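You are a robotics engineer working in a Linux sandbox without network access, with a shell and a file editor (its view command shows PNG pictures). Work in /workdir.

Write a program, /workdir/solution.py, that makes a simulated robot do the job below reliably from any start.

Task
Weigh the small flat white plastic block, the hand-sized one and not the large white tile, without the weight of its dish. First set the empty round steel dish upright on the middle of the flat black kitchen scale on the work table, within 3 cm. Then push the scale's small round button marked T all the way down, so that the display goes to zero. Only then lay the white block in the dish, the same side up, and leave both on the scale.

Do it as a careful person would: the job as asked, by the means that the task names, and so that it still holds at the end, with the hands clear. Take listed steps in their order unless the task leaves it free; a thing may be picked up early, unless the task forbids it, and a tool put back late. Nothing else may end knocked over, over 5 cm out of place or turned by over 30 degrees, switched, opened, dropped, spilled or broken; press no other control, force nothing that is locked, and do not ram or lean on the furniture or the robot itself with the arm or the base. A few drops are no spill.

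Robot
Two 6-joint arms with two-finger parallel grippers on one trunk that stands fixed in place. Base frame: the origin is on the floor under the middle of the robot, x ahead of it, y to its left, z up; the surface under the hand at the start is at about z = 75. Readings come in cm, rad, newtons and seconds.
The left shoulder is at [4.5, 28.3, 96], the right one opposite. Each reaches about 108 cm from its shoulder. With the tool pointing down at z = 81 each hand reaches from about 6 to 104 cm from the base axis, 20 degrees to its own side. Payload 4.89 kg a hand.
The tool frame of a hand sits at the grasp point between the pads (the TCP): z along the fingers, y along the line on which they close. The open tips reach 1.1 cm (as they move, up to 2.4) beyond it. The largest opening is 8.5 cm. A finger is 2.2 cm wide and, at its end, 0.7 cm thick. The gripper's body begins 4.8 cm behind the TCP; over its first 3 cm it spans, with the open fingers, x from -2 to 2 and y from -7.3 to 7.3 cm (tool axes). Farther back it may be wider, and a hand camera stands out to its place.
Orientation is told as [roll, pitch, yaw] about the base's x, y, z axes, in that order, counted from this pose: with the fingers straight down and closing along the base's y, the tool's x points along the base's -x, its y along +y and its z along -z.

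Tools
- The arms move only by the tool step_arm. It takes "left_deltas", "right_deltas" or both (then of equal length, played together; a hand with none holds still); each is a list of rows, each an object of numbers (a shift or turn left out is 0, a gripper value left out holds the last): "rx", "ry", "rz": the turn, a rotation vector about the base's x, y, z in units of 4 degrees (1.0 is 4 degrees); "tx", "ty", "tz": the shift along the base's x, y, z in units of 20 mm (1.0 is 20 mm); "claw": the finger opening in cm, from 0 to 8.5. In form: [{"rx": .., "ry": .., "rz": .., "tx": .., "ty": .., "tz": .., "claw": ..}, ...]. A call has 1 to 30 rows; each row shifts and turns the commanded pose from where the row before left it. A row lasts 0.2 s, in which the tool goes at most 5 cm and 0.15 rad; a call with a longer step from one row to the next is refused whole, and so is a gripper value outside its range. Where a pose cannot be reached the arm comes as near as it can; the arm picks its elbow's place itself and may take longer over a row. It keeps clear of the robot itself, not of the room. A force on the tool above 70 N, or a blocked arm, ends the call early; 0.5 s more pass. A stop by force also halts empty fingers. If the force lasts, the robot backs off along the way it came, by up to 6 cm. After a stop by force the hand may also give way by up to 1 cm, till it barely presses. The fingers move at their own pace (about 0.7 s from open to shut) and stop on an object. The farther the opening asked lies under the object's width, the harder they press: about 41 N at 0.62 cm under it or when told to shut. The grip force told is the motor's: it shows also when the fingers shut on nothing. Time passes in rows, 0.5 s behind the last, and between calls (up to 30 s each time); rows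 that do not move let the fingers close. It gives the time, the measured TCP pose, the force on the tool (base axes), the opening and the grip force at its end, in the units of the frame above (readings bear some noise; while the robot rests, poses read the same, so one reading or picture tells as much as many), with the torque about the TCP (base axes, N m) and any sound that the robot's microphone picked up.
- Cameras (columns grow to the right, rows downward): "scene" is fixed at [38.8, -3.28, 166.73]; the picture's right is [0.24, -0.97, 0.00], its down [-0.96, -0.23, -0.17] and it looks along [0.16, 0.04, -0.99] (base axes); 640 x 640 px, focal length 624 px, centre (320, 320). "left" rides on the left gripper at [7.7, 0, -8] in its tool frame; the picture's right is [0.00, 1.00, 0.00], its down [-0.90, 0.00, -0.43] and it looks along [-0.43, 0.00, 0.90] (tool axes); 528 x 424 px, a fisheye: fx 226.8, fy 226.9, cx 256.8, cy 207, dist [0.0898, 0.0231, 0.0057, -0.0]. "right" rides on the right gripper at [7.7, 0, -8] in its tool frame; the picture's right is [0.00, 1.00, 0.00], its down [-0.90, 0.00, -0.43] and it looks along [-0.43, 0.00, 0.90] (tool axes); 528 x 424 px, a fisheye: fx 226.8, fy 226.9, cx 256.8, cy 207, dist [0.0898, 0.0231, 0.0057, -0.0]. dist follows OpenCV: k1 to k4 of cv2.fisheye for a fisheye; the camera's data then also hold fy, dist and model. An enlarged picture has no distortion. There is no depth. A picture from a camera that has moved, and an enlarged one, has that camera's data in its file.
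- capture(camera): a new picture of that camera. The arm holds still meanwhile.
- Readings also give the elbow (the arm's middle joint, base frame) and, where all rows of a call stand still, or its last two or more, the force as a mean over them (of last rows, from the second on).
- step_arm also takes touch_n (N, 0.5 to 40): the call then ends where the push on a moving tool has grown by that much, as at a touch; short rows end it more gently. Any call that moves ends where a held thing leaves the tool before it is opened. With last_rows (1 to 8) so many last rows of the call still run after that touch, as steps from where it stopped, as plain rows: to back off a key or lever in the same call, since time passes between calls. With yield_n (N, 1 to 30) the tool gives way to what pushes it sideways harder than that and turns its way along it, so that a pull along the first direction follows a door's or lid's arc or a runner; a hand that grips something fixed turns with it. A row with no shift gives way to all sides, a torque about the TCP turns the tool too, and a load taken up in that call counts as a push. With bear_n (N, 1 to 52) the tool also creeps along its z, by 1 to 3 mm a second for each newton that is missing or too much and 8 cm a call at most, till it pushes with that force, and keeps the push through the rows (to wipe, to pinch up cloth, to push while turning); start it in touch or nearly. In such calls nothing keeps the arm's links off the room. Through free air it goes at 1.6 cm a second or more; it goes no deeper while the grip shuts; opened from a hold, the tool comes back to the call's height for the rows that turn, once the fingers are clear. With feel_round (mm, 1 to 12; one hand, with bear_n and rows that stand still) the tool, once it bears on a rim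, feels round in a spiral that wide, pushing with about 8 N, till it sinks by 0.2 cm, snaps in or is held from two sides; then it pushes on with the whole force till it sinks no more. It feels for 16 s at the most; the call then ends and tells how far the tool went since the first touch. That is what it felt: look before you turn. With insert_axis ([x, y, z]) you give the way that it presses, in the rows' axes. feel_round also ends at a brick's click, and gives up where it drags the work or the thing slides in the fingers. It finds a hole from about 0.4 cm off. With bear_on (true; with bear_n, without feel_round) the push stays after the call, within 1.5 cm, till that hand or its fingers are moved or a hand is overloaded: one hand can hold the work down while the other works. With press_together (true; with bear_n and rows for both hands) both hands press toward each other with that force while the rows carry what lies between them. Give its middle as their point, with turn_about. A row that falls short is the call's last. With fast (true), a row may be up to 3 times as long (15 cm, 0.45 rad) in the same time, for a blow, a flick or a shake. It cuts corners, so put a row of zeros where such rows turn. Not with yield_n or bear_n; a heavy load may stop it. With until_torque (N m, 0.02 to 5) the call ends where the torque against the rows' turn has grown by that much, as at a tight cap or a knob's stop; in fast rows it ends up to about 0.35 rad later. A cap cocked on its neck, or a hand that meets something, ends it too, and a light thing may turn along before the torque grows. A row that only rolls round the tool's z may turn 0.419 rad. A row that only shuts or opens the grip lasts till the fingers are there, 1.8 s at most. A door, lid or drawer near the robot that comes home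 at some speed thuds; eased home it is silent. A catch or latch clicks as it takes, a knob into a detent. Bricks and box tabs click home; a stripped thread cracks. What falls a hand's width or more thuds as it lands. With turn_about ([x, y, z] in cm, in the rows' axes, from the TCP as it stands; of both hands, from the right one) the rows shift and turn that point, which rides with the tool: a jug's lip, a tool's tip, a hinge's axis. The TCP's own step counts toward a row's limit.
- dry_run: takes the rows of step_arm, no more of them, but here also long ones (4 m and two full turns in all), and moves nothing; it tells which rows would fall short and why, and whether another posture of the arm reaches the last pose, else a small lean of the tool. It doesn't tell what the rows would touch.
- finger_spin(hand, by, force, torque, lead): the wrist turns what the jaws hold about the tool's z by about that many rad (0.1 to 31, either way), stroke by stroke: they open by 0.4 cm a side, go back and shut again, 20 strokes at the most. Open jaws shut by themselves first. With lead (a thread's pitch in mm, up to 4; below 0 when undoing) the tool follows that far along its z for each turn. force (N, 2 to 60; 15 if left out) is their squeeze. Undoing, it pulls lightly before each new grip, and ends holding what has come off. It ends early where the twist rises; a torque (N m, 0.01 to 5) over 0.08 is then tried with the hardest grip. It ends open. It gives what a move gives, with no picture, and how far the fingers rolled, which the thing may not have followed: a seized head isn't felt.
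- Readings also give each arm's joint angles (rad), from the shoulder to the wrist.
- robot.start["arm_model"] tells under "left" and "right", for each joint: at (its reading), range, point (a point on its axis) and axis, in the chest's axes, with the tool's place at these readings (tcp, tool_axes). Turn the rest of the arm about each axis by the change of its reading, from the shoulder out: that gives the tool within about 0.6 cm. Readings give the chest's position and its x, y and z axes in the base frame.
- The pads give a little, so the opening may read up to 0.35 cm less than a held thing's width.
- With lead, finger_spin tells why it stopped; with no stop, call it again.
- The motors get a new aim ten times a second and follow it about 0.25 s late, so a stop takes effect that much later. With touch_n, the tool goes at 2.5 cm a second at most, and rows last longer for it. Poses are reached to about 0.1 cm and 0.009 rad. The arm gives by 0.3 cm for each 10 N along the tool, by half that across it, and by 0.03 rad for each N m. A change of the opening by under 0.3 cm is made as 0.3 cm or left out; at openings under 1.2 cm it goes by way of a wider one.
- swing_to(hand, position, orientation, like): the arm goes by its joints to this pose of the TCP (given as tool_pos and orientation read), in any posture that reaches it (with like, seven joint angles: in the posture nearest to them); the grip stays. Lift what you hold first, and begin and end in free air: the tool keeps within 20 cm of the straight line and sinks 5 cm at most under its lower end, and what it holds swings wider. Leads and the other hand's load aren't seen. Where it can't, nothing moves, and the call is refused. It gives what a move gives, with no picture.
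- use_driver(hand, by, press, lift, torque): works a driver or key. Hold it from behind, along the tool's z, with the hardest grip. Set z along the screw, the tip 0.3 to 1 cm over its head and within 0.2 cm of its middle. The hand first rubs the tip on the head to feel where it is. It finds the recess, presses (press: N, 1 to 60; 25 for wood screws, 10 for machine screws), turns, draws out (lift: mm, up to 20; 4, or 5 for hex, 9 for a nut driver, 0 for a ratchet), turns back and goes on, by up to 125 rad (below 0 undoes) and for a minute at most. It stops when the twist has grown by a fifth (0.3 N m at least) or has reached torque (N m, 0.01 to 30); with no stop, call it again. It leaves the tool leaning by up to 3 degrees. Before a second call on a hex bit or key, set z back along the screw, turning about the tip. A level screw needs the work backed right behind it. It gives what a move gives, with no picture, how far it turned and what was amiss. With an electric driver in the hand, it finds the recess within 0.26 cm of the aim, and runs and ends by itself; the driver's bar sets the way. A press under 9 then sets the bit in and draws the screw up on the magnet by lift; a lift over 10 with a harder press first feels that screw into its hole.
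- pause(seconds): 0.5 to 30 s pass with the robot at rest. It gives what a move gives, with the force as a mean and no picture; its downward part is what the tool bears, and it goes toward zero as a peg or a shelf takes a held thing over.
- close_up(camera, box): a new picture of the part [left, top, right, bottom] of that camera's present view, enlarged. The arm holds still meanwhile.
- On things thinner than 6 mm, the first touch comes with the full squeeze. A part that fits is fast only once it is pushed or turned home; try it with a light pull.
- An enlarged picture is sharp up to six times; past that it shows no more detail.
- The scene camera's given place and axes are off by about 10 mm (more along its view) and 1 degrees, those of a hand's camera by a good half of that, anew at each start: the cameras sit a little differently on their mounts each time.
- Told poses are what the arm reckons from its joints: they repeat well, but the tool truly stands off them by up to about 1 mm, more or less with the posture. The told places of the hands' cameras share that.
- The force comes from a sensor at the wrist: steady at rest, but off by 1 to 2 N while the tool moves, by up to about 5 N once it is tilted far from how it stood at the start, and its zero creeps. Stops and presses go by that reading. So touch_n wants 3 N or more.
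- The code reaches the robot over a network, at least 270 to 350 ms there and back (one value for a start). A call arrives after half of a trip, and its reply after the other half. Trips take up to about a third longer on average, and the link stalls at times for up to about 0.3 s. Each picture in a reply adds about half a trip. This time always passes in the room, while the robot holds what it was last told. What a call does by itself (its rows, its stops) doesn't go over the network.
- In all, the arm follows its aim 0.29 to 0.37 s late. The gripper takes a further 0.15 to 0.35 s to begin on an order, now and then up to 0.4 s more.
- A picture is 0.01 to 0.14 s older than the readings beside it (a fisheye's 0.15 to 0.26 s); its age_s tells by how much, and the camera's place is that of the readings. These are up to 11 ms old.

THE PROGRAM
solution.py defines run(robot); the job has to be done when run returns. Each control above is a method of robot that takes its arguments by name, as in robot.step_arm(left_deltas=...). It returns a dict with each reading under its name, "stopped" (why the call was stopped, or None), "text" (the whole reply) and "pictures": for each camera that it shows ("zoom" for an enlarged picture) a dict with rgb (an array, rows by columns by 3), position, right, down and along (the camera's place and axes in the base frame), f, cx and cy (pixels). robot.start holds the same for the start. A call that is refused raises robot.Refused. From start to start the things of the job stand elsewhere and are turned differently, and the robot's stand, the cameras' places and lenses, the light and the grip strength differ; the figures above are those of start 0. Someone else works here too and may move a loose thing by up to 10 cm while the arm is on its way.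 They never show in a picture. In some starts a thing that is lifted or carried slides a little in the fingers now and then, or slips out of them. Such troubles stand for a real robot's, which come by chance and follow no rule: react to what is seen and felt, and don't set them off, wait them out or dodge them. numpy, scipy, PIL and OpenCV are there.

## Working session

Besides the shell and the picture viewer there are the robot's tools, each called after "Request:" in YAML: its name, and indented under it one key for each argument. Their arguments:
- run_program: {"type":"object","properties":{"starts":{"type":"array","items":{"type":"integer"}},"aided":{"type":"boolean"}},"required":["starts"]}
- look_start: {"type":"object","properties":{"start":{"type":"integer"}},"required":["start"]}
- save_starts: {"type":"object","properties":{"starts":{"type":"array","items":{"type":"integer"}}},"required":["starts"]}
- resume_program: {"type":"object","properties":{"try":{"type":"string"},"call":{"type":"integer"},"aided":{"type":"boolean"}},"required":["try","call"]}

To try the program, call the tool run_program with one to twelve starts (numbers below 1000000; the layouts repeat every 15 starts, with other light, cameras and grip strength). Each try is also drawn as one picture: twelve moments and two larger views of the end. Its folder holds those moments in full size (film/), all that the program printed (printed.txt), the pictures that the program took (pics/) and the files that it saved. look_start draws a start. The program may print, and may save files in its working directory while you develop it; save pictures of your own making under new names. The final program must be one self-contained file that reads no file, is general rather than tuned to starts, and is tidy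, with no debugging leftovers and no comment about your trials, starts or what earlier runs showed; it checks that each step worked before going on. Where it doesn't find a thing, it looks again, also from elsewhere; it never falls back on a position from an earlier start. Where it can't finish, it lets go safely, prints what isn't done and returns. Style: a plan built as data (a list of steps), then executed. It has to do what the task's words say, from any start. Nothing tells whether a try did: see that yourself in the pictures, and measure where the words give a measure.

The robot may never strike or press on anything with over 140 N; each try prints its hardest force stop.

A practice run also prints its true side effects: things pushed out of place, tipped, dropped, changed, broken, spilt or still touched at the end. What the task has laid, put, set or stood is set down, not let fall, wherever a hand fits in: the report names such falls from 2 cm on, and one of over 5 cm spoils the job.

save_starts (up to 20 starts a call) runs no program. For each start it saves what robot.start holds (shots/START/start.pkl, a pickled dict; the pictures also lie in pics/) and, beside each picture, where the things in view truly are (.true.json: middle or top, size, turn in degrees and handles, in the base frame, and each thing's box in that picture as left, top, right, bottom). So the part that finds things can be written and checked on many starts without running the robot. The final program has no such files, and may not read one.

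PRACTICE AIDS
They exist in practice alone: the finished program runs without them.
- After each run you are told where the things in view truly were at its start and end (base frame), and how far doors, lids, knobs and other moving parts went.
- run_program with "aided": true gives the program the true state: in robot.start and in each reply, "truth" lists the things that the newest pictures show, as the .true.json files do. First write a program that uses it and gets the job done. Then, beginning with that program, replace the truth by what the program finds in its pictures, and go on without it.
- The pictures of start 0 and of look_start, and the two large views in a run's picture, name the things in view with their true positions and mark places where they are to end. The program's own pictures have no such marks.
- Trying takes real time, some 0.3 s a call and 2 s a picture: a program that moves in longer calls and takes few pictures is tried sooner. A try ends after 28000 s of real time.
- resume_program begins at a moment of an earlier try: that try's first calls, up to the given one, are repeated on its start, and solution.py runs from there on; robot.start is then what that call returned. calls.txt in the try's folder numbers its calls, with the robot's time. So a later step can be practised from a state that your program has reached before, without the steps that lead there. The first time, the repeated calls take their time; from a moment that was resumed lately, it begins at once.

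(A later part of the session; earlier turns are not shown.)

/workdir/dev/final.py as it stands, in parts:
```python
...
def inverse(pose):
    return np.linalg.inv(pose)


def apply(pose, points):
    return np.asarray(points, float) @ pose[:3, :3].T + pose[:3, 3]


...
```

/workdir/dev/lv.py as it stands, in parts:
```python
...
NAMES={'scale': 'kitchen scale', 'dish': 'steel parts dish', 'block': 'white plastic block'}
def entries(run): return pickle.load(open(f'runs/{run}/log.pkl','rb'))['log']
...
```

View /workdir/dev/v.png

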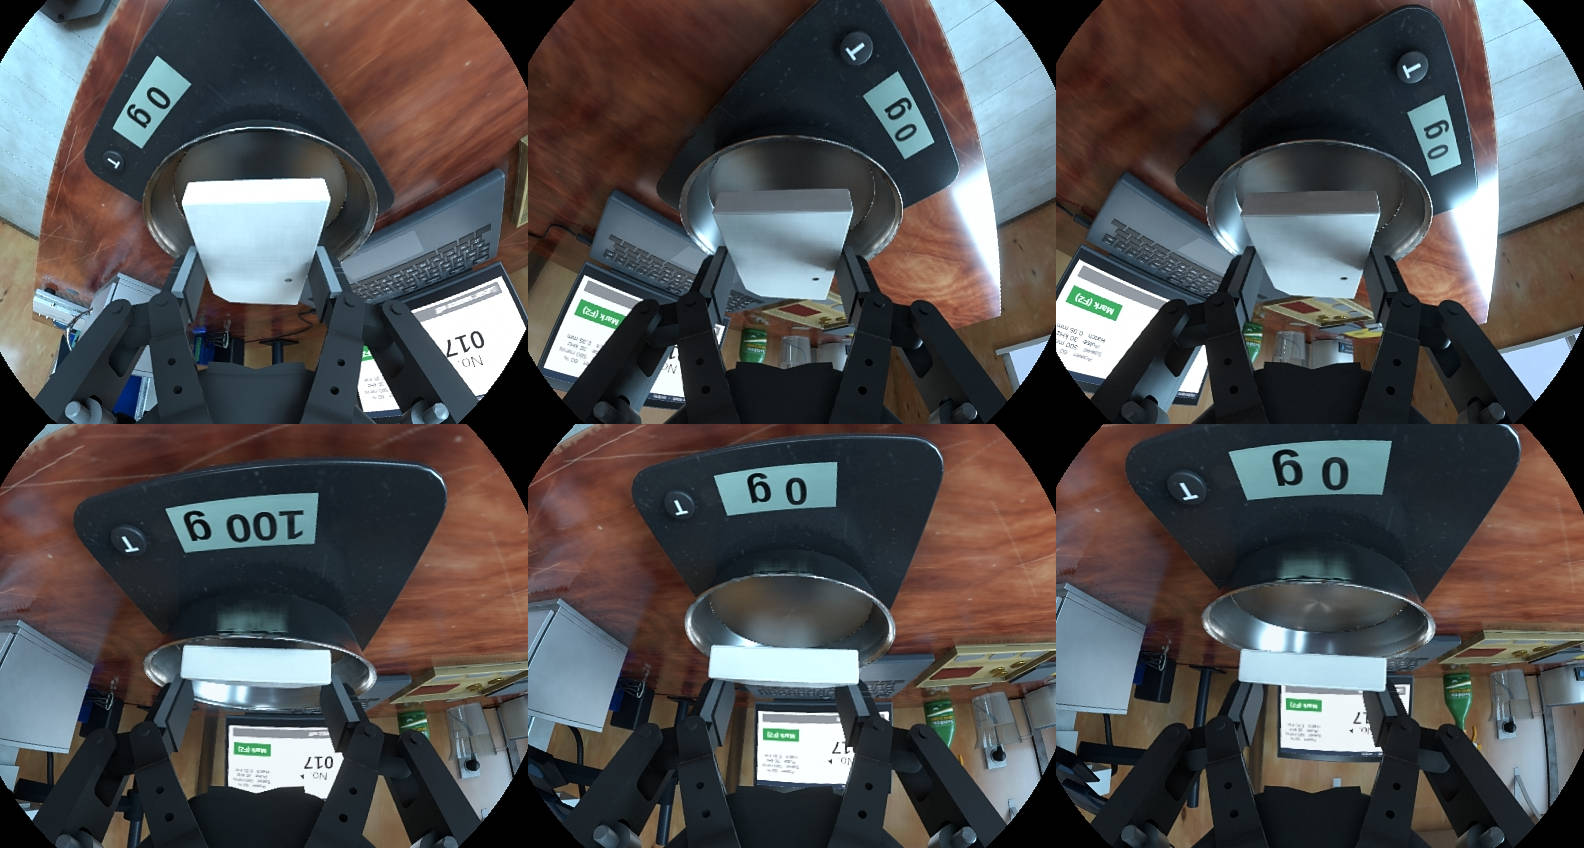

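```bash
cd /workdir && cat > dev/sl.py <<'E'
import sys,glob
exec(open('dev/lv.py').read().split("if __name__")[0])
# true in-hand position of loads, per picture
for d in sorted(glob.glob(f'runs/{sys.argv[1]}_start*'),key=lambda s:int(s.split('start')[1])):
    L=entries(d[5:]); out=[]
    for e in L:
        if e['load']:
            n=e['load'][0]; t=e['truth'].get(NAMES[n])
            if not t: continue
            c=apply(inverse(e['pose']),t['centre']); b=apply(e['load'][1],(0,0,{'dish':2.1,'block':.7}[n]))
            out.append(f"{n[0]}#{e['n']} {(c-b).round(1)} t{t['tilt']}")
    print(d[5:],' | '.join(out))
E
python3 dev/sl.py 009; for s in 0 3 6; do echo == $s; grep -v '^          fit' runs/009_start$s/dev.txt | cut -c1-130 | sed -n '/STEP slide/,/STEP lay/p' | grep -v -e picture -e ' l 4  '; done
```

```text
009_start0 d#25 [-0.1  0.1 -0. ] t1 | d#27 [ 0.   0.1 -0.3] t0 | b#92 [-0.2  0.   0.1] t0 | b#97 [ 0.1  0.  -0.3] t1
009_start1 d#35 [ 0.2  0.  -0. ] t1 | d#37 [-0.   0.1 -0.4] t2 | b#68 [-0.   0.  -0.1] t0 | b#73 [ 0.1 -0.  -0.2] t1
009_start2 d#27 [ 0.3 -0.   0. ] t1 | d#30 [ 0.1  0.1 -0.2] t0 | b#61 [-0.  0.  0.] t0 | b#66 [ 0.  -0.  -0.3] t1
009_start3 d#25 [-0.1  0.   0.1] t1 | d#27 [-0.1 -0.2 -0.1] t0 | b#79 [-0.1 -0.1  0. ] t0 | b#85 [-0.  -0.2 -0.3] t1
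009_start4 d#26 [0.3 0.1 0.1] t2 | d#29 [-0.   0.3  0.1] t0 | b#58 [-0.3  0.   0.1] t0 | b#63 [-0.4  0.   0.2] t1
009_start5 d#25 [-0.2 -0.  -0. ] t1 | d#27 [ 0.1  0.1 -0.2] t1 | b#54 [ 0.1  0.  -0. ] t0 | b#58 [ 0.1  0.1 -0.2] t1
009_start6 d#38 [0.4 0.2 0.3] t3 | d#41 [ 0.2 -0.1 -0.2] t0 | b#84 [-0.  -0.   0.1] t0 | b#90 [ 0.1 -0.  -0.3] t2
009_start7 d#38 [0.1 0.  0.2] t2 | d#40 [ 0.1 -0.2 -0.2] t1 | b#69 [-0.2  0.1  0.1] t0 | b#74 [-0.1 -0.3 -0.2] t1
== 0
STEP slide the block to where the fingers fit round it
   #49 t112 l 3   [59.9, 14.04, 93.78] [ 1. -0. -0.] F [-1.1, 0.7, 0.0] w 3.47 
   #50 t118 l 21   [55.71, -25.6, 81.87] [ -0. -30.   6.] F [-0.4, 1.1, 0.3] w 3.47 
      fit block 1 [ 57.54 -25.25  75.  ] y7 t0.0 sup 0.99 ERR [-0.06  0.05 -0.  ] tilt 0 dyaw -0.5
   #52 t122 l 14 {'touch_n': 4.0}  [57.54, -25.53, 78.87] [  0. -30.   7.] F [-0.1, 1.2, 1.2] w 3.47 stopped in row 14 (left hand)
   #53 t128 l 25 {'bear_n': 8.0}  [57.02, -25.45, 78.85] [ -0. -30.  37.] F [0.7, 2.2, 11.3] w 3.52 
   #55 t131 l 1   [55.6, -26.43, 81.78] [ -0. -30.  36.] F [-0.4, 1.1, 0.7] w 3.47 
   #56 t133 l 7   [56.34, -25.22, 90.31] [ -0. -12.  10.] F [-0.4, 0.4, -0.4] w 3.47 
   #59 t138 l 5   [56.41, -25.13, 90.26] [  0. -12. -15.] F [-1.0, 0.8, 0.6] w 8.51 
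      FIND block [ 56.79 -25.46  75.  ] y14 t0.0 ERR [-0.01  0.04 -0.  ] tilt 0 dyaw -0.6
STEP slide the block to where the fingers fit round it
   #62 t146 l 6   [56.43, -25.74, 82.17] [  0. -15.  14.] F [-0.5, 1.3, 0.9] w 3.52 
      fit block 1 [ 56.77 -25.53  75.  ] y14 t0.0 sup 0.99 ERR [-0.03 -0.03 -0.  ] tilt 0 dyaw -0.6
   #64 t151 l 14 {'touch_n': 4.0}  [57.31, -25.66, 78.81] [  0. -15.  13.] F [0.1, 1.4, 1.2] w 3.52 stopped in row 14 (left hand):
   #65 t158 l 30 {'bear_n': 8.0}  [57.09, -25.89, 78.83] [  0. -15. -30.] F [-1.9, 0.0, 5.6] w 3.52 
   #66 t161 l 11 {'bear_n': 8.0}  [57.09, -26.06, 78.85] [  0. -16. -46.] F [-2.2, -0.6, 8.6] w 3.52 
   #68 t164 l 1   [56.52, -25.43, 82.09] [ -1. -15. -46.] F [-1.2, 0.7, -0.1] w 3.52 
   #69 t166 l 7   [56.58, -25.43, 90.27] [  0. -12. -15.] F [-0.9, 1.5, 0.1] w 3.52 
   #72 t171 l 5   [56.6, -25.54, 90.3] [ -0. -12.  10.] F [-0.4, 0.9, 1.5] w 8.51 
      FIND block [ 57.16 -25.39  75.  ] y11 t0.0 ERR [-0.04  0.11 -0.  ] tilt 0 dyaw -0.4
STEP slide the block to where the fingers fit round it
   #75 t178 l 5   [55.33, -25.88, 81.87] [  0. -30.  10.] F [-0.3, 1.5, 0.2] w 3.52 
      fit block 1 [ 57.11 -25.44  75.  ] y11 t0.0 sup 0.99 ERR [-0.09  0.06 -0.  ] tilt 0 dyaw -0.3
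   #77 t182 l 14 {'touch_n': 4.0}  [57.09, -25.69, 78.87] [  0. -30.  11.] F [-0.6, 0.8, 1.4] w 3.52 stopped in row 14 (left hand)
   #78 t186 l 17 {'bear_n': 8.0}  [56.39, -22.65, 78.85] [ -1. -30.  26.] F [1.6, -1.1, 9.0] w 3.55 
   #80 t189 l 1   [54.79, -23.37, 81.77] [ -1. -30.  26.] F [-0.4, 1.7, 0.2] w 3.52 
   #81 t191 l 5   [55.99, -22.36, 90.32] [ -0. -12.  10.] F [-0.9, 1.1, 0.3] w 3.52 
   #84 t196 l 5   [56.05, -22.35, 90.32] [  0. -12. -15.] F [-0.3, 1.3, 0.5] w 8.51 
      FIND block [ 56.42 -22.55  75.  ] y24 t0.0 ERR [ 0.02  0.05 -0.  ] tilt 0 dyaw -0.4
STEP lay the block in the dish
== 3
STEP slide the block to where the fingers fit round it
   #49 t120 l 17   [51.55, -15.13, 90.22] [  0. -15. -26.] F [-0.6, 0.7, -0.6] w 3.54 
   #50 t122 l 7   [56.55, -23.12, 82.11] [  0. -15. -26.] F [-0.5, 0.5, -1.5] w 3.54 
      fit block 1 [ 57.04 -23.25  75.  ] y-26 t0.0 sup 0.99 ERR [-0.16  0.15 -0.  ] tilt 0 dyaw -0.3
   #52 t126 l 14 {'touch_n': 4.0}  [57.4, -23.62, 78.85] [  0. -15. -26.] F [0.8, 0.3, -0.1] w 3.57 stopped in row 14 (left hand):
   #53 t132 l 25 {'bear_n': 8.0}  [56.18, -23.73, 78.84] [  0. -15. -56.] F [2.1, 0.4, 9.7] w 3.57 
   #55 t136 l 1   [55.7, -23.05, 82.17] [  0. -15. -56.] F [0.1, 0.6, -1.5] w 3.57 
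   #56 t138 l 8   [55.84, -23.02, 90.26] [ -0. -12. -15.] F [0.3, 0.4, -1.7] w 3.57 
   #59 t143 l 5   [55.86, -23.15, 90.3] [ -0. -12.  10.] F [-0.1, 0.9, -1.5] w 8.47 
      FIND block [ 56.6  -23.16  75.  ] y-30 t0.0 ERR [-0.2   0.14 -0.  ] tilt 0 dyaw 0.3
STEP slide the block to where the fingers fit round it
   #62 t151 l 8   [56.08, -23.15, 82.15] [  0. -15. -30.] F [-0.2, 0.2, -0.9] w 3.54 
      fit block 1 [ 56.63 -23.1   75.  ] y-30 t0.0 sup 0.99 ERR [-0.17  0.2  -0.  ] tilt 0 dyaw 0.2
   #64 t155 l 14 {'touch_n': 4.0}  [56.94, -23.49, 78.84] [ -0. -15. -30.] F [0.5, 0.8, 0.6] w 3.57 stopped in row 14 (left hand):
   #65 t159 l 17 {'bear_n': 8.0}  [56.95, -26.68, 78.82] [  0. -15. -45.] F [-0.7, 4.0, 7.9] w 3.57 
   #67 t162 l 1   [56.31, -26.06, 82.13] [ -0. -15. -45.] F [0.3, 0.5, -1.0] w 3.54 
   #68 t165 l 6   [56.43, -26.09, 90.31] [  0. -12. -15.] F [0.7, 0.4, -1.1] w 3.54 
   #71 t170 l 5   [56.44, -26.22, 90.3] [ -0. -12.  10.] F [0.1, 0.5, -1.4] w 8.53 
      FIND block [ 56.71 -26.25  75.  ] y-45 t0.0 ERR [-0.19  0.15 -0.  ] tilt 0 dyaw -0.3
STEP lay the block in the dish
== 6
STEP slide the block to where the fingers fit round it
   #64 t144 l 18   [51.43, -13.35, 90.18] [ -0. -15.  10.] F [-0.5, 0.8, 0.2] w 3.52 
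   #65 t147 l 7   [56.41, -21.26, 82.28] [  0. -15.  10.] F [-0.3, -0.1, 0.8] w 3.52 
      fit block 1 [ 56.97 -21.26  75.  ] y-20 t0.0 sup 0.98 ERR [-0.03 -0.06 -0.  ] tilt 0 dyaw 0.5
   #67 t148 l 1   [56.5, -21.55, 82.13] [ -0. -15.  10.] F [-0.6, 0.4, 0.6] w 3.52 
   #68 t152 l 14 {'touch_n': 4.0}  [57.39, -21.32, 78.86] [ -0. -15.  10.] F [0.0, -0.2, 1.4] w 3.52 stopped in row 14 (left hand)
   #69 t157 l 17 {'bear_n': 8.0}  [56.53, -21.29, 78.86] [ -0. -15.  -5.] F [1.6, -0.7, 8.7] w 3.55 
   #71 t160 l 1   [55.63, -21.17, 82.15] [ -0. -15.  -5.] F [-0.2, 0.1, -0.3] w 3.52 
   #72 t162 l 5   [55.76, -21.08, 90.32] [  0. -12. -15.] F [-0.4, -0.1, -0.4] w 3.52 
   #75 t167 l 5   [55.7, -21.07, 90.26] [ -0. -12.  10.] F [-0.2, -0.1, 0.6] w 8.48 
      FIND block [ 56.38 -21.21  75.  ] y-24 t0.0 ERR [-0.12 -0.11 -0.  ] tilt 0 dyaw 0.5
STEP lay the block in the dish
```

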